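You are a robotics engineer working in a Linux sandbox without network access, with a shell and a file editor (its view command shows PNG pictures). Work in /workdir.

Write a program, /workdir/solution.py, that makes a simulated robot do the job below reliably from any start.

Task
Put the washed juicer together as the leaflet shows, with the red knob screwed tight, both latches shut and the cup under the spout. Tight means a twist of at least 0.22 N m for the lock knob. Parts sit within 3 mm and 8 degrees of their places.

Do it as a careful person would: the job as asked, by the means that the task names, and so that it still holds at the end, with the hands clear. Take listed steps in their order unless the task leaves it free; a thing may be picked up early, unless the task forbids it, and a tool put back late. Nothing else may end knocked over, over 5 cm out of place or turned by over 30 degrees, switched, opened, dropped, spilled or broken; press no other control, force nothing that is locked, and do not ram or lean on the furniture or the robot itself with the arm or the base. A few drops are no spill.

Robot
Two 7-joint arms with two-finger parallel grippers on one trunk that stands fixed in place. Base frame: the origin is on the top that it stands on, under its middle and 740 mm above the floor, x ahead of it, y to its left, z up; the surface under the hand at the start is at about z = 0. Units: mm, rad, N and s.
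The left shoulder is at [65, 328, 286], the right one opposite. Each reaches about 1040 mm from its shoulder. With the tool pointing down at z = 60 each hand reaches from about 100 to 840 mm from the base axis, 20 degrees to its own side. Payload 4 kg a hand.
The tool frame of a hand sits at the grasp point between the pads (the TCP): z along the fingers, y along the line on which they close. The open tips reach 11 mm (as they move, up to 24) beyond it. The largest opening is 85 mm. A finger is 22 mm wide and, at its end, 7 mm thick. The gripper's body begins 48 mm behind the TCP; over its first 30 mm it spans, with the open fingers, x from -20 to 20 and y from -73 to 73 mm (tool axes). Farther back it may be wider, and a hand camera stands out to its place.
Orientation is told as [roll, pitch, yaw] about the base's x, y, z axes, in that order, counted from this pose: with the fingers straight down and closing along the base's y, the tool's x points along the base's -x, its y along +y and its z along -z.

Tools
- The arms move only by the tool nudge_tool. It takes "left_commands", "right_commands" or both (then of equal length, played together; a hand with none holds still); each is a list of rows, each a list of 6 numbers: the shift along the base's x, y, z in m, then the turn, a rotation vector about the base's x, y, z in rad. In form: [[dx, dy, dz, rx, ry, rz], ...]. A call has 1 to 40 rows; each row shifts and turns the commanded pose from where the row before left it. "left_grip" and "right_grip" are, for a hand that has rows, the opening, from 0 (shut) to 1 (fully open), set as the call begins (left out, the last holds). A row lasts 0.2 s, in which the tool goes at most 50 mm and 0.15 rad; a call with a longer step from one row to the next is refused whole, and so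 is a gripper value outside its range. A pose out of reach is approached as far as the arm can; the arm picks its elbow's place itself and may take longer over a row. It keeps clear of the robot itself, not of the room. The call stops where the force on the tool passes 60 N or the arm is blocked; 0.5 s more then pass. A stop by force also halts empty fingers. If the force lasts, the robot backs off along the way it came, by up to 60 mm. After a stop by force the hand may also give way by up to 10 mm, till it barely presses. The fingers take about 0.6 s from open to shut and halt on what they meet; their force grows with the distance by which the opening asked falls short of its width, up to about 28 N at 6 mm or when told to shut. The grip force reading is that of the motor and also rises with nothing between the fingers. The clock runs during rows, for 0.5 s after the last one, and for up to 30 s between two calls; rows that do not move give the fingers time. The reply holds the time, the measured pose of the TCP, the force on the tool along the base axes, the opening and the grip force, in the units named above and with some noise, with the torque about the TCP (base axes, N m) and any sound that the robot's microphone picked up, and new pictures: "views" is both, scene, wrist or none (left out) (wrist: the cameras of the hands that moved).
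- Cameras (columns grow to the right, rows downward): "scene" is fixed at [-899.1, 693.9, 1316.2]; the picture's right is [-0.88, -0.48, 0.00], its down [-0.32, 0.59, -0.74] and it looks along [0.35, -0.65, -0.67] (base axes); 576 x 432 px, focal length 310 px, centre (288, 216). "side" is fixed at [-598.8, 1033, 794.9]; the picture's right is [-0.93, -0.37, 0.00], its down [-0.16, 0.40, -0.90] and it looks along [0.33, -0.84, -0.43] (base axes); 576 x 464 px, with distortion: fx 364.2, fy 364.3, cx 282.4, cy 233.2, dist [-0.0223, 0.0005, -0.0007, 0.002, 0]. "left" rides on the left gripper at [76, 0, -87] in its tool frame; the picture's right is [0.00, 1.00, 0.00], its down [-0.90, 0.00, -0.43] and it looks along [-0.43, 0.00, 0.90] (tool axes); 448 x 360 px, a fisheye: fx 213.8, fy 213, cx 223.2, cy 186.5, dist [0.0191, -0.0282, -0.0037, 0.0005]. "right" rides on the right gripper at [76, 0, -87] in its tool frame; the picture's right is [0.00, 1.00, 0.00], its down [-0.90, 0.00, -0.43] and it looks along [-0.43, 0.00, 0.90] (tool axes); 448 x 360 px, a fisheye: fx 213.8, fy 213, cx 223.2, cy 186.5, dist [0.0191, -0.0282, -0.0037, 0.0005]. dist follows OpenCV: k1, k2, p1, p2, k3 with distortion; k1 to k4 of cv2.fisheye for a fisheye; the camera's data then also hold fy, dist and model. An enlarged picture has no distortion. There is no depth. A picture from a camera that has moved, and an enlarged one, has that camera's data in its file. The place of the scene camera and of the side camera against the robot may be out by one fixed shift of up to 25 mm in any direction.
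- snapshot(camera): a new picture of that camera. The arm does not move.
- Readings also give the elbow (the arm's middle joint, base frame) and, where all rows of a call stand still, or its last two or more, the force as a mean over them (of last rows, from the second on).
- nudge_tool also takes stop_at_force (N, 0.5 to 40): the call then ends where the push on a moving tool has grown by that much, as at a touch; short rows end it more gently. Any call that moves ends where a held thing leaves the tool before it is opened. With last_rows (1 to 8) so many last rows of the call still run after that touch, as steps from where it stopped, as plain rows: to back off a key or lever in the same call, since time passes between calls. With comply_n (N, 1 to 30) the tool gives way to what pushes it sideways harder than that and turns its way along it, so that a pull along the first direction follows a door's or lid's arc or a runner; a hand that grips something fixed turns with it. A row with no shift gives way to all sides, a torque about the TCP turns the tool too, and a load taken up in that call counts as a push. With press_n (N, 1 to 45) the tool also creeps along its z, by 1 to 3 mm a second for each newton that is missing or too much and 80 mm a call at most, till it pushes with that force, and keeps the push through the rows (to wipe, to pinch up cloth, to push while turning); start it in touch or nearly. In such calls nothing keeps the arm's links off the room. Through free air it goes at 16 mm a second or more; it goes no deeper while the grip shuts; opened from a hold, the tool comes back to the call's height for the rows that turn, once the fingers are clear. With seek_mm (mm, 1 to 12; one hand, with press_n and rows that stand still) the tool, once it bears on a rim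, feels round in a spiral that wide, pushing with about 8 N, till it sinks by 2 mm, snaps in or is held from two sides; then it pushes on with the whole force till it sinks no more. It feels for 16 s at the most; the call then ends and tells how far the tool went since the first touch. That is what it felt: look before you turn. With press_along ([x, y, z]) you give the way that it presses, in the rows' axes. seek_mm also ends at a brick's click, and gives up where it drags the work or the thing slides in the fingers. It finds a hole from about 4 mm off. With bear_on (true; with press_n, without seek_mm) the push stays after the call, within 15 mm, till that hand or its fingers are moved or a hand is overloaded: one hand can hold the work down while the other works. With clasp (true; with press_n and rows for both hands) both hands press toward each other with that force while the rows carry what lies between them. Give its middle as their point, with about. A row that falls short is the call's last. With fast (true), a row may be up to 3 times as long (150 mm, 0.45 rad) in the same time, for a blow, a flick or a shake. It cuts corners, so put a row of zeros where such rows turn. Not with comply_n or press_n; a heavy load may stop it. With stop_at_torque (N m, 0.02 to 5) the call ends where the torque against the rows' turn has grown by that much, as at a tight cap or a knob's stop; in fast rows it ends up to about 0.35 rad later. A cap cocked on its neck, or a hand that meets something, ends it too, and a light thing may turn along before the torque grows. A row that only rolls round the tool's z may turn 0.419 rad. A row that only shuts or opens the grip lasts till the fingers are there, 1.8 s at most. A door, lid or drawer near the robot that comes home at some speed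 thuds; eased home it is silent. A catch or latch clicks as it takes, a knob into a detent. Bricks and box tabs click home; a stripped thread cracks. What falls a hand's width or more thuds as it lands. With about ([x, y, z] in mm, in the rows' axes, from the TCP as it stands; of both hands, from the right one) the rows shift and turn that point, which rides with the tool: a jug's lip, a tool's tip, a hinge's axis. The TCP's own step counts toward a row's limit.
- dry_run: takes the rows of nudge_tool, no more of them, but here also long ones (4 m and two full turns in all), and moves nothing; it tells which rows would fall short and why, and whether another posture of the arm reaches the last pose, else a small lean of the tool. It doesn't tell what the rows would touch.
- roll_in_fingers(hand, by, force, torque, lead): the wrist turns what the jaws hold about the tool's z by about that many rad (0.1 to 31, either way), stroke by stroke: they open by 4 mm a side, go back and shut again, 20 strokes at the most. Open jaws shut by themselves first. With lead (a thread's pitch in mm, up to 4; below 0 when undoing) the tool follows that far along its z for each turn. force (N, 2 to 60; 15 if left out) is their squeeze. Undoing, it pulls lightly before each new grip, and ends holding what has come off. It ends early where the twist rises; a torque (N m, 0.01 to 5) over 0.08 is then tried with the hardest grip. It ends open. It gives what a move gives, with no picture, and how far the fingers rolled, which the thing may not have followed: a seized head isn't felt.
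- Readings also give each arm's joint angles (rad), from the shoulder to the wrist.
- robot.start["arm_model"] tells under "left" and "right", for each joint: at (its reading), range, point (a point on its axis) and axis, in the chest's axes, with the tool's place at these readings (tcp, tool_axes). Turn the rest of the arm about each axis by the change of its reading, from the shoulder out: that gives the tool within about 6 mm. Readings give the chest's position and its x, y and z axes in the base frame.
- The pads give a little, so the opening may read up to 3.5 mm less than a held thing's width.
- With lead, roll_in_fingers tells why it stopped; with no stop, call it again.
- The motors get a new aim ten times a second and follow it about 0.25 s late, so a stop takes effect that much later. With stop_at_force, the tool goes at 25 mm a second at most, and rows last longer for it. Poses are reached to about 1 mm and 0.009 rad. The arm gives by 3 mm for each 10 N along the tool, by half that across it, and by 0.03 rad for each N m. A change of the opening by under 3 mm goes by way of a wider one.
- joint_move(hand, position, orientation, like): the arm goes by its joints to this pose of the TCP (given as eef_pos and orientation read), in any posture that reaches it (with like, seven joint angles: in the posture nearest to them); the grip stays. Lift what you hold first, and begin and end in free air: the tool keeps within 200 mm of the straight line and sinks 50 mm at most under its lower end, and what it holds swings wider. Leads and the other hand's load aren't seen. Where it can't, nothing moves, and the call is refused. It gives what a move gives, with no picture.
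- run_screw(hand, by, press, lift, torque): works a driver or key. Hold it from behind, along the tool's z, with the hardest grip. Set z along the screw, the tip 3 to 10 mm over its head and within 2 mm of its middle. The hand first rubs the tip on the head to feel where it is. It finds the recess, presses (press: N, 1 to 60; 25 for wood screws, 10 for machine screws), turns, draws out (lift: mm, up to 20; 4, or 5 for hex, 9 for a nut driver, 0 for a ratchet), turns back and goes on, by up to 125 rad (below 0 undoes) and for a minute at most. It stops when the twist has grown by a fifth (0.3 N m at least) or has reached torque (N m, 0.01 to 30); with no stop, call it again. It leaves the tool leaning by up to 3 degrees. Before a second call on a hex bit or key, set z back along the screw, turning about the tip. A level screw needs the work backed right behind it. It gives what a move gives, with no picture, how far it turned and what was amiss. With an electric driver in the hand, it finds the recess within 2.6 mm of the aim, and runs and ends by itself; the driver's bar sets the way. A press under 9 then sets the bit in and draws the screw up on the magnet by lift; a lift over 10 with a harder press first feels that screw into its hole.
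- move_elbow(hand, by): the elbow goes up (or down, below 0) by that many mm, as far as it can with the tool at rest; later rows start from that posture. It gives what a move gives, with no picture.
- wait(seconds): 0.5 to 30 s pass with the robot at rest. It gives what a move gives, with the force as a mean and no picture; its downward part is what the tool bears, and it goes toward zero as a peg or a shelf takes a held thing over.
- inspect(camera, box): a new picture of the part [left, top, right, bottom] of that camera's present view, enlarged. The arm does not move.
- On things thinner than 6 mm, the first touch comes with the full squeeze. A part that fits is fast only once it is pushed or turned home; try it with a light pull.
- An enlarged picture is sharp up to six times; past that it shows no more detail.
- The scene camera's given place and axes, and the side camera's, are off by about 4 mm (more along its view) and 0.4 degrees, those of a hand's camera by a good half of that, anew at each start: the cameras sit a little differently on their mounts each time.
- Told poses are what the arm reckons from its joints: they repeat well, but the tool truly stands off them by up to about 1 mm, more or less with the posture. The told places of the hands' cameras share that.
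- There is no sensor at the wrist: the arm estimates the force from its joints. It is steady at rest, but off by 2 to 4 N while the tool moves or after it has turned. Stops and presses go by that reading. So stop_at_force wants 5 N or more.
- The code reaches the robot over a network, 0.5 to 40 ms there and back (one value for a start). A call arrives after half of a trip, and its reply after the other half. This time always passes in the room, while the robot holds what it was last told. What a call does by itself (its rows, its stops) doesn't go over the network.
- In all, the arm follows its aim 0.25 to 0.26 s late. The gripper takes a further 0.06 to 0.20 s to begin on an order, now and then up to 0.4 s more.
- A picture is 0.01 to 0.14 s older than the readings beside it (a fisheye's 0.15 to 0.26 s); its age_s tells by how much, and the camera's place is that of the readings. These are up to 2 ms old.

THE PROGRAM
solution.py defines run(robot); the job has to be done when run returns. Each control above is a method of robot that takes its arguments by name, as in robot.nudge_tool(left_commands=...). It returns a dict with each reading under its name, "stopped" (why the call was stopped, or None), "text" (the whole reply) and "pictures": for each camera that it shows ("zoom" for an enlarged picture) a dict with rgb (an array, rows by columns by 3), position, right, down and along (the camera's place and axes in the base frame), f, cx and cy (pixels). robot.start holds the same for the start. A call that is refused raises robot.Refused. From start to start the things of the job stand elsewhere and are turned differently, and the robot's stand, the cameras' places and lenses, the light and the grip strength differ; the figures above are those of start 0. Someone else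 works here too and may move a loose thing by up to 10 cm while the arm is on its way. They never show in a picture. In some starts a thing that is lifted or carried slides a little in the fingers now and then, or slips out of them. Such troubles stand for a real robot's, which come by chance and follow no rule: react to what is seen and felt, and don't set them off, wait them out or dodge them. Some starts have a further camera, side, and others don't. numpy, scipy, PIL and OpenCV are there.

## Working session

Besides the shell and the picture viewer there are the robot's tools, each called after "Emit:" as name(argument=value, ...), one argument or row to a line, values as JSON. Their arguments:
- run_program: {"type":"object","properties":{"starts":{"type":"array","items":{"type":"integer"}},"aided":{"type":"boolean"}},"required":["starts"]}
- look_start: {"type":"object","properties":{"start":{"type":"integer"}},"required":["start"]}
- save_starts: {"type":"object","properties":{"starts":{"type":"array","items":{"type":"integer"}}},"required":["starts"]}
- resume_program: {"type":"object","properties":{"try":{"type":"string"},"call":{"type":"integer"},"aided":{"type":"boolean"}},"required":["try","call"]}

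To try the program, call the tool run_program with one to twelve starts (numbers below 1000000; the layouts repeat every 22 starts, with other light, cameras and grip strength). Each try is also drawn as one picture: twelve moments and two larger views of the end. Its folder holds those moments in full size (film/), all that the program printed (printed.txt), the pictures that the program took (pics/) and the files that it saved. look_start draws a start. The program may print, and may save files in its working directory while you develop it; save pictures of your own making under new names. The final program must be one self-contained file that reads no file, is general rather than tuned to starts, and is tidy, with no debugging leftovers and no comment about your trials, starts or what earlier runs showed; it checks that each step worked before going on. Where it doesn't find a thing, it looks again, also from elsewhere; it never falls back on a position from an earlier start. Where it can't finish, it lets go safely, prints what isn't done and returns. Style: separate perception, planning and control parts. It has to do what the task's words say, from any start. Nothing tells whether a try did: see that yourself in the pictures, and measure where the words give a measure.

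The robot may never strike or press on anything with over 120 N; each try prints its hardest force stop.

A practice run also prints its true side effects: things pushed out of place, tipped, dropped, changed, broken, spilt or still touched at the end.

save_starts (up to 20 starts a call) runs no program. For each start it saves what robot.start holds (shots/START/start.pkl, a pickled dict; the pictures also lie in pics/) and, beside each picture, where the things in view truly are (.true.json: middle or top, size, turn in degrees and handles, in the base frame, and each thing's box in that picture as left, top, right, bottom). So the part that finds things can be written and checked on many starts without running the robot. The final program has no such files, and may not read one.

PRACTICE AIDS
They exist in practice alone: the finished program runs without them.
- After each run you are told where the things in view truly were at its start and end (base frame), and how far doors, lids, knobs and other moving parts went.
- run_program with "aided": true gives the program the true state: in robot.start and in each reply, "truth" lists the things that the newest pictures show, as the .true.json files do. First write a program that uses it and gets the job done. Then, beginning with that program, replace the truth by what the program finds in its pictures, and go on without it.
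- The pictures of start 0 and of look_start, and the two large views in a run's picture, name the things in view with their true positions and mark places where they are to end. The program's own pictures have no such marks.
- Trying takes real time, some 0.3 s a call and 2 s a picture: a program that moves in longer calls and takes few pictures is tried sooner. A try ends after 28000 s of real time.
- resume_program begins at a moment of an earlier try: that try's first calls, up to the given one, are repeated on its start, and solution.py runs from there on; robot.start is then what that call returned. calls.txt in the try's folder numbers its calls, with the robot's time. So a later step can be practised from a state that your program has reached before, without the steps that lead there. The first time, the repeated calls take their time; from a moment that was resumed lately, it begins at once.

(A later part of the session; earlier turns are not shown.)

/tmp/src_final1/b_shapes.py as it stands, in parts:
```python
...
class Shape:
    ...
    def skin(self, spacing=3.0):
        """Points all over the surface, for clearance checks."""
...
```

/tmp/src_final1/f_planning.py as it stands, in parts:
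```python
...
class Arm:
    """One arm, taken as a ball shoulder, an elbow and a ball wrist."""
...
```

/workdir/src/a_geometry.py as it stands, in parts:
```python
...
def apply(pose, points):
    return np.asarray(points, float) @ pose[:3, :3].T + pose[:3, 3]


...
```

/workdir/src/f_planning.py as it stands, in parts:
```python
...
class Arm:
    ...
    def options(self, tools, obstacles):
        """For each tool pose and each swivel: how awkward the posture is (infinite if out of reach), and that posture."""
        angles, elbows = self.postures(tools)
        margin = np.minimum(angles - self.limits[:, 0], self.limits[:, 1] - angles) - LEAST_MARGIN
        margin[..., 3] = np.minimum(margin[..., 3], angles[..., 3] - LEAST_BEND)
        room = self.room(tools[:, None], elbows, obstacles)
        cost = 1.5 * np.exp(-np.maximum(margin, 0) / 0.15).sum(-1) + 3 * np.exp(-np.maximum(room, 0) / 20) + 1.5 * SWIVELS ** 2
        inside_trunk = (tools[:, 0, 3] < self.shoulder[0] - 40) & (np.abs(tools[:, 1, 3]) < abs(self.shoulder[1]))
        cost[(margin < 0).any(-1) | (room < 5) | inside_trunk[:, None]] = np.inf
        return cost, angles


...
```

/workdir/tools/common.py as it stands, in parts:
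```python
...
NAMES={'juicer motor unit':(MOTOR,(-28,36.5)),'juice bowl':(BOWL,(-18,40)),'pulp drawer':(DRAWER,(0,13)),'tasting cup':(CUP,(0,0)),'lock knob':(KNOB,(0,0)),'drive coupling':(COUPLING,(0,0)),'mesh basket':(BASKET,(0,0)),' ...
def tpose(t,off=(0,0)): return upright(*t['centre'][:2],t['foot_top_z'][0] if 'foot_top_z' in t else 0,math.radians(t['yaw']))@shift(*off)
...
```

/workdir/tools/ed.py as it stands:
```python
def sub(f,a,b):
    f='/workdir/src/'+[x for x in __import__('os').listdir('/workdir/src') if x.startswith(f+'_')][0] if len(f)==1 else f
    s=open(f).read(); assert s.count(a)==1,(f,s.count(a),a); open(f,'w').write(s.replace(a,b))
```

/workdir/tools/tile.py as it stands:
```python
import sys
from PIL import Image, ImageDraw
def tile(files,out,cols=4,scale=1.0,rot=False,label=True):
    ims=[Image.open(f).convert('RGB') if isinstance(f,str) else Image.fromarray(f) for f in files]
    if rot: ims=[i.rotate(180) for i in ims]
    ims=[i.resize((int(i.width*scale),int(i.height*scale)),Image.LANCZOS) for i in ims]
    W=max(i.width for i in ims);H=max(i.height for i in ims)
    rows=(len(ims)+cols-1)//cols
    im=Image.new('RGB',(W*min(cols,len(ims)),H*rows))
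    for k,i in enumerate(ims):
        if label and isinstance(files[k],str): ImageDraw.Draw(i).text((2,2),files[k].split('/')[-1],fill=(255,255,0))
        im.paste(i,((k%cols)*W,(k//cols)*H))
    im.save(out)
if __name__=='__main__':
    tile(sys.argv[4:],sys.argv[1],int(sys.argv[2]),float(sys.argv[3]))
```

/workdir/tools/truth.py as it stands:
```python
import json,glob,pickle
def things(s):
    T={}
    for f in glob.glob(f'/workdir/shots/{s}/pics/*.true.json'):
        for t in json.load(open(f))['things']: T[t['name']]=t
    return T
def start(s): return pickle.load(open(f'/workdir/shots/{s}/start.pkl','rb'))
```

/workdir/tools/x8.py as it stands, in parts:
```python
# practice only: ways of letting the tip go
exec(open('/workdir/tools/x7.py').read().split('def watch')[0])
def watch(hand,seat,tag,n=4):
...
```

```bash
cd /workdir/tools; python3 - <<'E'
import sys; sys.path.insert(0,'/workdir/tools')
from ed import sub
sub('f','''        inside_trunk = (tools[:, 0, 3] < self.shoulder[0] - 40) & (np.abs(tools[:, 1, 3]) < abs(self.shoulder[1]))
        cost[(margin < 0).any(-1) | (room < 5) | inside_trunk[:, None]] = np.inf
''','''        behind_mast = (tools[:, 0, 3] < -20) & (tools[:, 1, 3] * np.sign(self.shoulder[1]) < 70)
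        cost[(margin < 0).any(-1) | (room < 5) | behind_mast[:, None]] = np.inf
''')
E
ls; for f in p1 p2 p3 p4 p5; do echo "== $f"; head -24 $f.py | cut -c1-220; done
```

```text
__pycache__
b1.py
b2.py
b3.py
build.py
c1.py
c2.py
c3.py
common.py
ctx.sh
cup.py
d1.py
d10.py
d11.py
d2.py
d3.py
d4.py
d5.py
d6.py
d7.py
d8.py
d9.py
dev.py
dims.py
dr.py
dr2.py
ed.py
end2.py
end3.py
endst.py
explore2.py
final1.py.txt
fits.py
fl.py
hooks.py
j1.py
j2.py
layouts.py
mosaic.py
p1.py
p2.py
p3.py
p4.py
p5.py
p6.py
p7.py
p8.py
protos.py
q.py
r1.py
r2.py
r3.py
rect.py
rs.py
s1.py
s2.py
s3.py
s4.py
s5.py
s6.py
sc.py
scanv.py
show.py
sv.py
t1.py
t10.py
t11.py
t12.py
t2.py
t3.py
t4.py
t5.py
t6.py
t7.py
t8.py
t9.py
tile.py
top.py
truth.py
tt.py
x1.py
x2.py
x3.py
x4.py
x5.py
x6.py
x7.py
x8.py
x9.py
== p1
from common import *
import time
from dev import Kin
st=tr.start(0)
for h in HANDS:
    a=Arm(st,h); k=Kin(st,h); T=frame([400,-200*(h=='right')+100,100],rot([.2,.3,1])@TOOL_DOWN)
    q,_=a.postures(T[None]); F,_,_=k.fk(q[0]); print(h,[np.round(gap(f,T),2).tolist() for f in F[:3]],np.round(q[0,0],2))
for s in eval(sys.argv[1]):
    sc=scene_of(s); M=sc.pose(MOTOR); out=[]; t0=time.time()
    for p in PARTS:
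        H=Handling(sc,p,sc.pose(p)); R=M[:3,:3]
        targets=[M@p.seat@turn(z=a) for a in p.turns()]
        leads=[(0,[UP*p.hover])]
        if p is DRAWER: leads=[((70-d)/40,[R@(0,-d,p.hover),R@(0,-d,2)]) for d in (70,45,20)]
        if p is TIP: leads=[(0,[R@(32,0,p.hover),R@(32,0,0)])]
        b=H.best(targets,leads,upright_only=p is KNOB)
        if b: out.append(f"{p.name.split()[-1][:4]} {b[1].hand[0]}{round(math.degrees(math.acos(-p.grasps[b[1].grasp].tool[2,2])))}:{b[0]:.1f}")
        else: out.append(p.name.split()[-1][:4].upper()+'--')
        sc.put(p,b[2].target if b else targets[0])
        if p is COVER:
            for sd in(1,-1): sc.things[f'latch {sd}']=(LATCH,M@latch_pose(sd,0))
    print(s,' '.join(out),round(time.time()-t0),flush=True)
== p2
from common import *
for p in PARTS:
    seen={}
    for g in p.grasps:
        lean=round(math.degrees(math.atan2(g.tool[2,0],-g.tool[2,2])))
        key=(g.width,round(g.cost-(math.radians(abs(lean))/.45)**2,0),lean)
        if key in seen: continue
        r=[]
        for d in (UP,-g.tool[:3,2]):
            tools=np.array([shift(*d*k)@g.tool for k in (0,5,10,20,30,45,60)])
            r.append([round(float(hand_clearance(tools,min(85,g.width+sp),p.shape.skin(1.5)).min()),1) for sp in (5,9,16,26)])
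        seen[key]=r
    print(p.name)
    for k,r in seen.items():
        if min(r[0][0],r[1][0])<2 or min(r[0][-1],r[1][-1])<5: print('  ',k[0],k[2],r)
== p3
from common import *
import time
def trip(sc,h,a,qa,b,opening,load=None,onward=()):
    last=sc.posture_before(h,[b,*onward])
    if last is None: return 'X',qa
    for berth in (20,12,6):
        t=Transit(sc,h,a,b,opening,load,berth); way=t.way(qa,last); out='' if berth==20 else str(berth)
        if way: break
    if way is None: return 'NOWAY',last
    here=(a,qa)
    while way:
        for c in range(len(way),0,-1):
            if t.runs_straight(here,way[c-1]): out+='j'; break
        else: out+='R'; c=min(3,len(way))
        here=way[c-1]; way=way[c:]
    return out,last
for s in eval(sys.argv[1]):
    sc=scene_of(s); M=sc.pose(MOTOR); out=[]; t0=time.time(); at={h:(sc.rest_pose(h),sc.reach(h,sc.rest_pose(h))[1][0]) for h in HANDS}
    for p in PARTS:
        for k in range(3):
            b=plan_step(sc,p)
            if b is None: out.append(p.name.upper()+'--'); sc.put(p,sc.seats(p)[0]); break
            pk,pl,home,_=b; g=pk.grasp; h=pk.hand
            if h!=sc.busy: r=sc.rest_pose(sc.busy); at[sc.busy]=(r,sc.reach(sc.busy,r)[1][0]); sc.busy=h
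== p4
"""offline righting plans: python3 p4.py layouts"""
from common import *
import time
exec(open('p3.py').read().split('for s in eval')[0])
for s in eval(sys.argv[1]):
    rng=np.random.default_rng(s); out=[]; t0=time.time()
    for p in PARTS:
        if len(sys.argv)>2 and p not in eval(sys.argv[2]): continue
        for r in p.rests[1:]:
            sc=scene_of(s); spot=free_spots(sc,p,sc.pose(p)[:3,3])[0] if rng.random()<.5 else apply(sc.pose(p),p.middle)[:2]
            sc.put(p,upright(*spot,0,rng.uniform(0,6.28))@r.pose)
            m=plan_step(sc,p); tag=f"{p.name.split()[-1][:3]}{round(math.degrees(tilt_of(r.pose)))}"
            if m is None: out.append(tag+'--'+str(len(fallen_grasps(p,sc.pose(p))))); continue
            a,b=m.pick.hand,other_hand(m.pick.hand); g,k=m.pick.grasp,m.meeting.grasp
            t=shift(*m.pick.lift)@sc.pose(p)@g.tool; ta=m.meeting.pose@g.tool; tb=m.meeting.pose@k.tool; sc.take(p)
            w0,qa=trip(sc,a,t,sc.reach(a,t)[1][0],ta,g.width,apply(inverse(g.tool),p.shape.skin(8.)))
            sc.idle[a]=sc.arms[a].balls(ta,sc.arms[a].forward(qa[None])[1][0]); sc.things['h']=(hand_shape(round(g.width))+p.shape.moved(inverse(g.tool)),ta)
            rb=sc.rest_pose(b); w1,qb=trip(sc,b,rb,sc.reach(b,rb)[1][0],tb@shift(z=-90),85,None,[tb])
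            sc.idle[b]=sc.arms[b].balls(tb,sc.arms[b].forward(qb[None])[1][0]); sc.things['h']=(hand_shape(round(k.width))+p.shape.moved(inverse(k.tool)),tb)
            w2,_=trip(sc,a,ta@shift(z=-90),qa,sc.rest_pose(a),m.meeting.release); del sc.things['h']; sc.idle[a]=sc.rest_balls(a)
            w3,_=trip(sc,b,tb,qb,shift(z=70)@m.place.target@k.tool,k.width,apply(inverse(k.tool),p.shape.skin(8.)),[m.place.target@k.tool])
            out.append(f"{tag}{a[0]} {w0}/{w1}/{w2}/{w3}")
    print(s,'; '.join(out),'|',round(time.time()-t0),flush=True)
== p5
from common import *
for s in range(22):
    sc=scene_of(s); M=sc.pose(MOTOR); out=[]
    for p in PARTS:
        sc.put(p,sc.seats(p)[0])
        if p is COVER:
            for sd in(1,-1): sc.things[f'latch {sd}']=(LATCH,M@latch_pose(sd,0))
        if p in (TIP,PUSHER):
            k=plan_levelling(sc)
            if k is None: out.append('NONE'); continue
            t=sc.seats(TIP)[0]@k.grasp.tool; way=backed(t,(0,10,25,55))
            out.append(f"{k.hand} z{k.grasp.tool[:3,2].round(2)} x{k.grasp.tool[0,0]:.0f} o{k.opening} c{sc.clearance(way,k.opening,sc.cloud(t[:3,3],300,TIP.name)).round(0)} r{sc.reach(k.hand,way)[0].round(1)}")
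    print(s,round(math.degrees(yaw_of(M))),' | '.join(out),flush=True)
```

```bash
cd /workdir/tools; timeout 100 python3 - <<'E'
from common import *
import collections
R=collections.defaultdict(list)
for s in range(22):
    T=tr.things(s); st=tr.start(s); m=T['juicer motor unit']; sh=Arm(st,'right').shoulder
    P={n:apply(tpose(t,NAMES[n][1]),NAMES[n][0].shape.skin(8.0))[:,:2] for n,t in T.items() if n in NAMES}
    g=sorted((cKDTree(P[a]).query(P[b])[0].min(),a[-6:],b[-6:]) for a in P for b in P if a<b)
    print(s,m['centre'][:2],m['yaw'],sh.round(),len(P),[(round(x),a,b) for x,a,b in g[:2]])
    for n,t in T.items():
        if n in NAMES: R[n].append([*t['centre'][:2],t['centre'][0]-m['centre'][0],t['centre'][1]-m['centre'][1]])
for n,v in R.items(): v=np.array(v); print(f'{n:18}',v.min(0),v.max(0))
E
```

```text
0 [361.0, -184.0] -89.0 [  60. -330.  286.] 12 [(19, 'r unit', 'k knob'), (43, 'd dish', 'r unit')]
1 [357.0, -219.0] 91.0 [  60. -330.  286.] 12 [(32, 'd dish', ' cover'), (47, 'e bowl', 'r unit')]
2 [365.0, -289.0] -90.0 [  60. -330.  286.] 12 [(28, 'r unit', 'k knob'), (32, 'r unit', 'ng cup')]
3 [410.0, -242.0] 89.0 [  60. -330.  286.] 12 [(27, 'd dish', 'r unit'), (36, 'd dish', 'basket')]
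4 [352.0, -297.0] -84.0 [  60. -330.  286.] 12 [(38, 'k knob', 'drawer'), (46, 'upling', 'collar')]
5 [368.0, 3.0] 6.0 [  60. -330.  286.] 12 [(45, 'upling', 'drawer'), (62, 'd dish', 'pusher')]
6 [365.0, -400.0] -92.0 [  60. -330.  286.] 12 [(48, 'k knob', 'ng cup'), (51, 'r unit', 'k knob')]
7 [413.0, -193.0] 177.0 [  60. -330.  286.] 12 [(40, 'pusher', 'collar'), (53, 'pusher', ' cover')]
8 [375.0, -307.0] -92.0 [  60. -330.  286.] 12 [(21, 'upling', 'd dish'), (30, 'upling', 'r unit')]
9 [315.0, -179.0] -93.0 [  60. -330.  286.] 12 [(33, 'k knob', 'drawer'), (46, 'upling', 'ut tip')]
10 [344.0, -202.0] -91.0 [  60. -330.  286.] 12 [(51, 'd dish', 'r unit'), (67, 'drawer', 'ut tip')]
11 [399.0, -206.0] -10.0 [  60. -330.  286.] 12 [(54, 'e bowl', 'drawer'), (60, ' cover', 'collar')]
12 [392.0, -243.0] 179.0 [  60. -330.  286.] 12 [(36, 'e bowl', 'r unit'), (52, 'pusher', 'ut tip')]
13 [391.0, -125.0] -5.0 [  60. -330.  286.] 12 [(35, 'd dish', 'collar'), (41, 'e bowl', 'r unit')]
14 [379.0, -217.0] -89.0 [  60. -330.  286.] 12 [(48, 'r unit', 'ng cup'), (50, 'd dish', 'r unit')]
15 [323.0, -334.0] -97.0 [  60. -330.  286.] 12 [(45, 'k knob', 'ng cup'), (47, 'e bowl', 'r unit')]
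16 [375.0, -419.0] -95.0 [  60. -330.  286.] 12 [(39, 'd dish', 'collar'), (40, ' cover', 'basket')]
17 [368.0, -233.0] -86.0 [  60. -330.  286.] 12 [(28, 'pusher', 'ut tip'), (33, 'e bowl', 'r unit')]
18 [328.0, -277.0] -172.0 [  60. -330.  286.] 12 [(41, 'pusher', ' cover'), (48, 'upling', 'ng cup')]
19 [340.0, -330.0] -96.0 [  60. -330.  286.] 12 [(51, 'e bowl', 'r unit'), (52, 'd dish', 'r unit')]
20 [372.0, -431.0] -176.0 [  60. -330.  286.] 12 [(48, 'k knob', 'ng cup'), (55, 'd dish', 'basket')]
21 [395.0, -686.0] -98.0 [  60. -330.  286.] 12 [(25, 'collar', 'ut tip'), (38, ' cover', 'basket')]
juicer motor unit  [ 315. -686.    0.    0.] [413.   3.   0.   0.]
pulp drawer        [  -34. -1021.  -391.  -408.] [ 238.  -55. -113.  -58.]
juice bowl         [ 329. -965.  -29. -403.] [ 429. -294.   64. -235.]
seal collar        [  26. -389. -304.   36.] [304. 500. -11. 497.]
drive coupling     [  87. -558. -298.  -51.] [364. 383. -11. 508.]
mesh basket        [ 391. -466.   -4.  147.] [641. 150. 273. 274.]
juicer cover       [ 315. -289.  -76.  355.] [542. 435. 151. 539.]
feed dish          [  52. -702. -263.  -16.] [394. 233.  29. 260.]
food pusher        [ -13. -514. -412.  172.] [314. 360. -85. 573.]
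spout tip          [  50. -527. -306. -176.] [529. 240. 164. 445.]
tasting cup        [  36. -887. -339. -393.] [ 247.  -88. -121.  114.]
lock knob          [  42. -820. -314. -338.] [515. -43. 175. 234.]
```

```bash
cd /workdir; ls; ls tools src; diff -r src /tmp/src_final1 | head -60; cat tools/p3.py | head -60
```

```text
pics
runs
shots
solution.py
src
start0
tools
view
src:
__pycache__
a_geometry.py
b_shapes.py
c_models.py
d_vision.py
e_search.py
f_planning.py
g_control.py
h_arms.py
i_looking.py
j_job.py

tools:
__pycache__
b1.py
b2.py
b3.py
build.py
c1.py
c2.py
c3.py
common.py
ctx.sh
cup.py
d1.py
d10.py
d11.py
d2.py
d3.py
d4.py
d5.py
d6.py
d7.py
d8.py
d9.py
dev.py
dims.py
dr.py
dr2.py
ed.py
end2.py
end3.py
endst.py
explore2.py
final1.py.txt
fits.py
fl.py
hooks.py
j1.py
j2.py
layouts.py
mosaic.py
p1.py
p2.py
p3.py
p4.py
p5.py
p6.py
p7.py
p8.py
protos.py
q.py
r1.py
r2.py
r3.py
rect.py
rs.py
s1.py
s2.py
s3.py
s4.py
s5.py
s6.py
sc.py
scanv.py
show.py
sv.py
t1.py
t10.py
t11.py
t12.py
t2.py
t3.py
t4.py
t5.py
t6.py
t7.py
t8.py
t9.py
tile.py
top.py
truth.py
tt.py
x1.py
x2.py
x3.py
x4.py
x5.py
x6.py
x7.py
x8.py
x9.py
diff -r src/f_planning.py /tmp/src_final1/f_planning.py
90,91c90,91
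<         behind_mast = (tools[:, 0, 3] < -20) & (tools[:, 1, 3] * np.sign(self.shoulder[1]) < 70)
<         cost[(margin < 0).any(-1) | (room < 5) | behind_mast[:, None]] = np.inf
---
>         inside_trunk = (tools[:, 0, 3] < self.shoulder[0] - 40) & (np.abs(tools[:, 1, 3]) < abs(self.shoulder[1]))
>         cost[(margin < 0).any(-1) | (room < 5) | inside_trunk[:, None]] = np.inf
from common import *
import time
def trip(sc,h,a,qa,b,opening,load=None,onward=()):
    last=sc.posture_before(h,[b,*onward])
    if last is None: return 'X',qa
    for berth in (20,12,6):
        t=Transit(sc,h,a,b,opening,load,berth); way=t.way(qa,last); out='' if berth==20 else str(berth)
        if way: break
    if way is None: return 'NOWAY',last
    here=(a,qa)
    while way:
        for c in range(len(way),0,-1):
            if t.runs_straight(here,way[c-1]): out+='j'; break
        else: out+='R'; c=min(3,len(way))
        here=way[c-1]; way=way[c:]
    return out,last
for s in eval(sys.argv[1]):
    sc=scene_of(s); M=sc.pose(MOTOR); out=[]; t0=time.time(); at={h:(sc.rest_pose(h),sc.reach(h,sc.rest_pose(h))[1][0]) for h in HANDS}
    for p in PARTS:
        for k in range(3):
            b=plan_step(sc,p)
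            if b is None: out.append(p.name.upper()+'--'); sc.put(p,sc.seats(p)[0]); break
            pk,pl,home,_=b; g=pk.grasp; h=pk.hand
            if h!=sc.busy: r=sc.rest_pose(sc.busy); at[sc.busy]=(r,sc.reach(sc.busy,r)[1][0]); sc.busy=h
            a=shift(*pk.lift)@sc.pose(p)@g.tool; z=shift(*pl.lead[0])@pl.target@g.tool
            w0,q=trip(sc,h,*at[h],a,40,None,[sc.pose(p)@g.tool])
            sc.take(p); w1,q=trip(sc,h,a,q,z,g.width,apply(inverse(g.tool),p.shape.skin(8.)),[pl.target@g.tool]); at[h]=(shift(z=70)@pl.target@g.tool,q)
            sc.put(p,pl.target)
            out.append(f"{p.name.split()[-1][:3]} {h[0]}{round(math.degrees(math.acos(-g.tool[2,2])))}"+('' if home else '>')+f' {w0}/{w1}')
            if home: break
        if p is COVER:
            for sd in(1,-1): sc.things[f'latch {sd}']=(LATCH,M@latch_pose(sd,0))
    print(s,'; '.join(out),'|',round(time.time()-t0),flush=True)
```

```bash
cd /workdir; export OMP_NUM_THREADS=1 OPENBLAS_NUM_THREADS=1; nproc; sed -n 1,140p src/f_planning.py
```

```text
1
from e_search import *

# ======================================================================================
# Planning, part 1: what the arms reach and what they keep clear of
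# ======================================================================================

SWIVELS = np.radians([0, 20, -20, 40, -40, 60, -60])
LEAST_MARGIN = np.array([0.1, 0.1, 0.1, 0.08, 0.1, 0.06, 0.2])
LEAST_BEND = 0.3
HAND_BALLS = ((0.17, 48), (0.34, 46), (0.5, 46), (0.66, 50), (0.8, 60), (0.97, 30))
MAST_BALLS = np.array([(0, 0, z, 20) for z in range(120, 800, 30)] + [(30, 0, 900, 95)], float)


class Arm:
    """One arm, taken as a ball shoulder, an elbow and a ball wrist."""

    def __init__(self, start, hand):
        model = start["arm_model"][hand]
        chest = frame(start["chest position"], np.array(start["chest axes"]).T)
        self.limits = np.array(model["range"])
        carried, self.joints = chest, []
        for reading, point, axis in zip(model["at"], model["point"], model["axis"]):
            self.joints.append((apply(carried, point), unit(carried[:3, :3] @ axis)))
            carried = carried @ frame(point, rot(-reading * unit(axis))) @ shift(*-np.array(point))
        self.stretched = carried @ frame(model["tcp"], np.array(model["tool_axes"]).T)
        self.signs = np.sign([axis[1] + axis[2] for _, axis in self.joints])
        heights = [point[2] for point, _ in self.joints[1::2]] + [self.stretched[2, 3]]
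        self.shoulder = np.array([*self.joints[0][0][:2], heights[0]])
        self.upper, self.fore, self.hand = np.diff(heights)

    def forward(self, postures):
        """The tool's pose and the elbow for each row of joint angles."""
        carried = [np.eye(4)]
        for angles, (point, axis) in zip(postures.T, self.joints):
            hinge = np.tile(np.eye(4), (len(angles), 1, 1))
            hinge[:, :3, :3] = rot(np.outer(angles, axis))
            carried.append(carried[-1] @ shift(*point) @ hinge @ shift(*-point))
        return carried[-1] @ self.stretched, (carried[3] @ shift(*self.joints[3][0]))[:, :3, 3]

    def bearing(self, point):
        return math.atan2(point[1] - self.shoulder[1], point[0] - self.shoulder[0])

    def postures(self, tools):
        """Joint angles and elbows for each tool pose and each swivel of the elbow."""
        wrist = tools[:, :3, 3] - self.hand * tools[:, :3, 2] - self.shoulder
        span = np.linalg.norm(wrist, axis=1)
        line = unit(wrist)
        side = unit(np.cross(UP, line))
        lift = np.arccos(np.clip((self.upper ** 2 + span ** 2 - self.fore ** 2) / (2 * self.upper * span), -1, 1))
        outward = np.cos(SWIVELS)[:, None] * np.cross(line, side)[:, None] + np.sin(SWIVELS)[:, None] * side[:, None]
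        upper = (np.cos(lift)[:, None] * line)[:, None] + np.sin(lift)[:, None, None] * outward
        fore = unit(wrist[:, None] - self.upper * upper)
        heading = np.arctan2(line[:, 1], line[:, 0])[:, None]
        q1 = heading + wrap(np.arctan2(upper[..., 1], upper[..., 0]) - heading, math.pi)
        q2 = np.arctan2(upper[..., 0] * np.cos(q1) + upper[..., 1] * np.sin(q1), upper[..., 2])
        axes = axis_turns(2, q1) @ axis_turns(1, q2)
        fore = np.einsum("nkji,nkj->nki", axes, fore)
        q3, q4 = np.arctan2(fore[..., 1], fore[..., 0]), np.arccos(np.clip(fore[..., 2], -1, 1))
        axes = axes @ axis_turns(2, q3) @ axis_turns(1, q4)
        rest = np.swapaxes(axes, -1, -2) @ (tools[:, :3, :3] @ self.stretched[:3, :3].T)[:, None]
        q5, q7 = np.arctan2(rest[..., 1, 2], rest[..., 0, 2]), np.arctan2(rest[..., 2, 1], -rest[..., 2, 0])
        q6 = np.arccos(np.clip(rest[..., 2, 2], -1, 1))
        return np.stack([wrap(q1), q2, q3, q4, q5, q6, q7], -1) * self.signs, self.shoulder + self.upper * upper

    def balls(self, tools, elbows):
        """The upper arm, forearm and hand as rows of x, y, z and radius; six, five and seven of them."""
        wrist = tools[..., :3, 3] - self.hand * tools[..., :3, 2]
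        camera = tools[..., :3, :3] @ (62, 0, -135) + tools[..., :3, 3]
        tcp = tools[..., :3, 3]
        rows = [(self.shoulder + s * (elbows - self.shoulder), 58) for s in np.linspace(0.15, 1, 6)]
        rows += [(elbows + s * (wrist - elbows), 52) for s in np.linspace(0.2, 1, 5)]
        rows += [(wrist + s * (tcp - wrist), r) for s, r in HAND_BALLS]
        rows += [(camera, 48)]
        return np.stack([np.concatenate([np.broadcast_to(p, elbows.shape), np.full(elbows.shape[:-1] + (1,), r)], -1)
                         for p, r in rows], -2)

    def room(self, tools, elbows, obstacles):
        """The arm's gap to the obstacles, or that of its hand to its upper arm."""
        balls = self.balls(tools, elbows).astype(np.float32)
        own = ball_gap(balls[..., 11:, :], balls[..., :4, :])
        return np.minimum(ball_gap(balls[..., :14, :], obstacles.astype(np.float32)), own)

    def options(self, tools, obstacles):
        """For each tool pose and each swivel: how awkward the posture is (infinite if out of reach), and that posture."""
        angles, elbows = self.postures(tools)
        margin = np.minimum(angles - self.limits[:, 0], self.limits[:, 1] - angles) - LEAST_MARGIN
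        margin[..., 3] = np.minimum(margin[..., 3], angles[..., 3] - LEAST_BEND)
        room = self.room(tools[:, None], elbows, obstacles)
        cost = 1.5 * np.exp(-np.maximum(margin, 0) / 0.15).sum(-1) + 3 * np.exp(-np.maximum(room, 0) / 20) + 1.5 * SWIVELS ** 2
        behind_mast = (tools[:, 0, 3] < -20) & (tools[:, 1, 3] * np.sign(self.shoulder[1]) < 70)
        cost[(margin < 0).any(-1) | (room < 5) | behind_mast[:, None]] = np.inf
        return cost, angles


def ball_gap(these, those):
    """The narrowest gap between two sets of balls."""
    a, b = these[..., :, None, :], those[..., None, :, :]
    apart = np.sqrt(sum((a[..., k] - b[..., k]) ** 2 for k in range(3)))
    return (apart - a[..., 3] - b[..., 3]).min((-1, -2))


FAR_ENOUGH = 25.0


def hand_clearance(tools, opening, cloud, enough=FAR_ENOUGH):
    """For each tool pose, the distance from the hand to the nearest point of the cloud, up to `enough`."""
    poses, sizes = (array.astype(np.float32) for array in hand_boxes(round(opening)))
    corners = hand_corners(tools, opening)
    cloud = cloud[cloud[:, 2] > corners[..., 2].min() - enough]
    cloud = cloud[((cloud > corners.min((0, 1)) - enough) & (cloud < corners.max((0, 1)) + enough)).all(1)]
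    out = np.full(len(tools), float(enough))
    for k, tool in enumerate(tools):
        x, y, z = inverse(tool)[:3].astype(np.float32) @ np.vstack([cloud.T, np.ones(len(cloud), np.float32)])
        x_, y = np.abs(x), np.abs(y)
        near = (y < 76 + enough) & (z < 25 + enough) & ((x_ < 20 + enough) | ((z < enough - 70) & (x_ < 102 + enough)))
        local = np.column_stack([x[near], y[near], z[near]])
        beyond = np.abs((local - poses[:, None, :3, 3]) @ poses[:, :3, :3]) - sizes[:, None]
        outside = np.maximum(np.maximum(beyond[..., 0], beyond[..., 1]), beyond[..., 2])
        near = outside < enough
        distance = np.linalg.norm(np.maximum(beyond[near], 0), axis=-1) + np.minimum(outside[near], 0)
        out[k] = distance.min(initial=enough)
    return out


@functools.lru_cache(maxsize=None)
def box_corners(opening):
    half = np.array([apply(pose, CUBE_CORNERS * size) for pose, size in zip(*hand_boxes(opening))])
    return np.concatenate([half, half * (1, -1, 1)], 1).reshape(-1, 3)


def hand_corners(tools, opening):
    """The corners of the hand's boxes at each tool pose; the first 32 are those of the fingers."""
    tools = np.asarray(tools)
    return box_corners(round(opening)) @ np.swapaxes(tools[:, :3, :3], 1, 2) + tools[:, None, :3, 3]


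def glide(poses, step=12.0):
    """The poses with more in between, no farther apart than `step` mm or its worth in turning."""
    out = [poses[0]]
    for a, b in zip(poses, poses[1:]):
```

```bash
cd /workdir/tools; export OMP_NUM_THREADS=1 OPENBLAS_NUM_THREADS=1; cat common.py | head -60; (timeout 500 python3 p3.py "(10,)" & timeout 500 python3 p3.py "(11,)" & timeout 500 python3 p3.py "(15,)" & wait) 2>&1 | cut -c1-400
```

```text
import sys; sys.path[:0]=['/workdir/src','/workdir/tools']
from f_planning import *
import truth as tr
NAMES={'juicer motor unit':(MOTOR,(-28,36.5)),'juice bowl':(BOWL,(-18,40)),'pulp drawer':(DRAWER,(0,13)),'tasting cup':(CUP,(0,0)),'lock knob':(KNOB,(0,0)),'drive coupling':(COUPLING,(0,0)),'mesh basket':(BASKET,(0,0)),'food pusher':(PUSHER,(0,0)),'seal collar':(COLLAR,(0,0)),'feed dish':(DISH,(0,0)),'spout tip':(TIP,(0,0)),'juicer cover':(COVER,(0,40))}
def tpose(t,off=(0,0)): return upright(*t['centre'][:2],t['foot_top_z'][0] if 'foot_top_z' in t else 0,math.radians(t['yaw']))@shift(*off)
def fill(sc,T):
    for n,t in T.items():
        if n in NAMES: sc.put(NAMES[n][0],tpose(t,NAMES[n][1]))
        elif 'leaflet' in n: sc.things[n]=(LEAFLET.shape,tpose(t)); sc.wall=t['centre'][0]+100
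    M=sc.pose(MOTOR)
    if 'juicer leaflet' not in sc.things:
        sc.things['juicer leaflet']=(LEAFLET.shape,upright(M[0,3]+270,M[1,3]-210,0,-math.pi/2)); sc.wall=max(M[0,3]+370,700)
    for s in(1,-1): sc.put_latch(s,LATCH_OPEN)
    sc.mark_out_table(); sc.busy='right'
def scene_of(s):
    st=tr.start(s); sc=Scene({h:Arm(st,h) for h in HANDS}); fill(sc,tr.things(s))
    sc.idle={h:sc.rest_balls(h) for h in HANDS}; return sc
11 dra r20 j/j; cup l10 jj/jjj; bow r10 j/jj; tip r10 jj/jj; col r0 j/jj; cou r20 jj/jj; bas r0 jj/jj; kno l0 jj/jj; cov l0 j/jj; dis l11 jj/jjj; pus l20 12jjj/6jjjj | 32
10 dra r20> j/jjj; dra l0 jj/jj; cup l10 j/jj; bow r0 j/jj; tip l20 jjj/jj; col r0 jj/jj; cou l10 jjj/jjRjj; bas l0 j/jj; kno l10> jj/jjjj; kno l0 j/jj; cov l0 j/jj; dis l11 jj/jj; pus r10 jj/jj | 32
15 dra r30 j/jj; cup r20 jj/jjj; bow r0 jj/jj; tip l20> jj/jjjR; tip r0 jj/jj; col l10 jj/jj; cou l30 jj/jj; bas l10 jj/jj; kno r30> j/jjj; kno r0 j/jj; cov r0 j/jj; dis r11 jj/jj; pus r0 j/jj | 34
```

```bash
cd /workdir/tools; export OMP_NUM_THREADS=1 OPENBLAS_NUM_THREADS=1; cat layouts.py | head -30; cat truth.py | head -40; timeout 100 python3 layouts.py 2>&1 | cut -c1-330 | head -50
```

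```text
from truth import *
import numpy as np,cv2,math,sys
from tile import tile
def plot(s,sc=.36):
    T=things(s); im=np.full((int(900*sc),int(1850*sc),3),255,np.uint8)
    f=lambda x,y:(int((750-y)*sc),int((780-x)*sc))
    for c in((60,330,46),(60,-330,46),(0,0,50)): cv2.circle(im,f(*c[:2]),int(c[2]*sc),(120,120,120),-1)
    for n,t in T.items():
        if 'size' not in t: continue
        a=math.radians(t['yaw']); R=np.array([[math.cos(a),-math.sin(a)],[math.sin(a),math.cos(a)]])
        P=np.array([[-1,-1],[1,-1],[1,1],[-1,1]])*np.array(t['size'][:2])/2@R.T+t['centre'][:2]
        job=any(k in n for k in 'juice pulp cup knob coupl basket pusher collar dish spout latch'.split()) and 'leaflet' not in n
        cv2.polylines(im,[np.array([f(*p) for p in P])],True,(0,120,0) if job else (200,0,0),1)
        if 'motor' in n: cv2.line(im,f(*t['centre'][:2]),f(*(t['centre'][:2]+R@[0,-110])),(0,0,255),2)
        if job and 'latch' not in n: cv2.putText(im,n.split()[-1][:4],(f(*t['centre'][:2])[0]-12,f(*t['centre'][:2])[1]+3),0,.35,(0,0,0),1)
    cv2.putText(im,str(s),(3,15),0,.6,(0,0,0),2); im[-1]=0; im[:,-1]=0; return im
if __name__=='__main__':
    tile([plot(s) for s in range(21)],'/workdir/view/a.png',3,1)
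    N={}
    for s in range(22):
        for n,t in things(s).items(): N.setdefault(n,[]).append(t)
    for n,v in N.items(): print(n,len(v),v[0].get('size'),[k for k in v[0] if k not in('name','centre','size','yaw','box','tilt')])
    m=start(0)['arm_model']
    for h in m: print(h,m[h])
import json,glob,pickle
def things(s):
    T={}
    for f in glob.glob(f'/workdir/shots/{s}/pics/*.true.json'):
        for t in json.load(open(f))['things']: T[t['name']]=t
    return T
def start(s): return pickle.load(open(f'/workdir/shots/{s}/start.pkl','rb'))
juicer motor unit 22 [230.0, 231.0, 144.0] ['foot_top_z']
pulp drawer 22 [80.0, 90.0, 78.0] ['foot_top_z', 'handles']
juice bowl 22 [180.0, 224.0, 45.0] ['foot_top_z', 'handles']
seal collar 22 [56.0, 56.0, 15.0] ['foot_top_z']
drive coupling 22 [38.0, 39.0, 16.0] ['foot_top_z']
mesh basket 22 [108.0, 108.0, 38.0] ['foot_top_z', 'handles']
juicer cover 22 [160.0, 224.0, 80.0] ['foot_top_z', 'handles']
feed dish 22 [110.0, 110.0, 30.0] ['foot_top_z', 'handles']
food pusher 22 [58.0, 58.0, 86.0] ['foot_top_z']
spout tip 22 [33.0, 25.0, 25.0] ['foot_top_z']
tasting cup 22 [57.0, 57.0, 80.0] ['foot_top_z']
lock knob 22 [28.0, 28.0, 22.0] ['foot_top_z']
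left lid latch 22 None ['handles', 'moves', 'axis', 'pivot', 'now', 'shut_open']
right lid latch 21 None ['handles', 'moves', 'axis', 'pivot', 'now', 'shut_open']
crank 6 [82.0, 26.0, 121.0] ['foot_top_z', 'handles']
cane trough 8 [164.0, 70.0, 24.0] ['foot_top_z', 'handles']
juicer leaflet 16 [420.0, 193.0, 265.0] ['foot_top_z']
cane mill leaflet 1 [420.0, 193.0, 265.0] ['foot_top_z']
left {'at': [1.92841, -0.48031, 1.17216, 1.65073, 0.44558, 1.67918, 2.39285], 'range': [[-3.05433, 3.05433], [-2.19911, 2.19911], [-3.05433, 3.05433], [0.03491, 2.53073], [-3.05433, 3.05433], [-2.04204, 2.04204], [-3.05433, 3.05433]], 'point': [[60.0, 330.0, -128.3], [65.0, 328.1, 0.0], [105.0, 417.0, 186.6], [134.9, 504.0, 375.
right {'at': [0.56165, 0.2515, -0.19879, 1.46102, 0.04974, 1.43414, 2.38063], 'range': [[-3.05433, 3.05433], [-2.19911, 2.19911], [-3.05433, 3.05433], [0.03491, 2.53073], [-3.05433, 3.05433], [-2.04204, 2.04204], [-3.05433, 3.05433]], 'point': [[60.0, -330.0, -128.3], [62.9, -334.5, 0.0], [110.6, -312.1, 203.8], [150.5, -279.5, 
```

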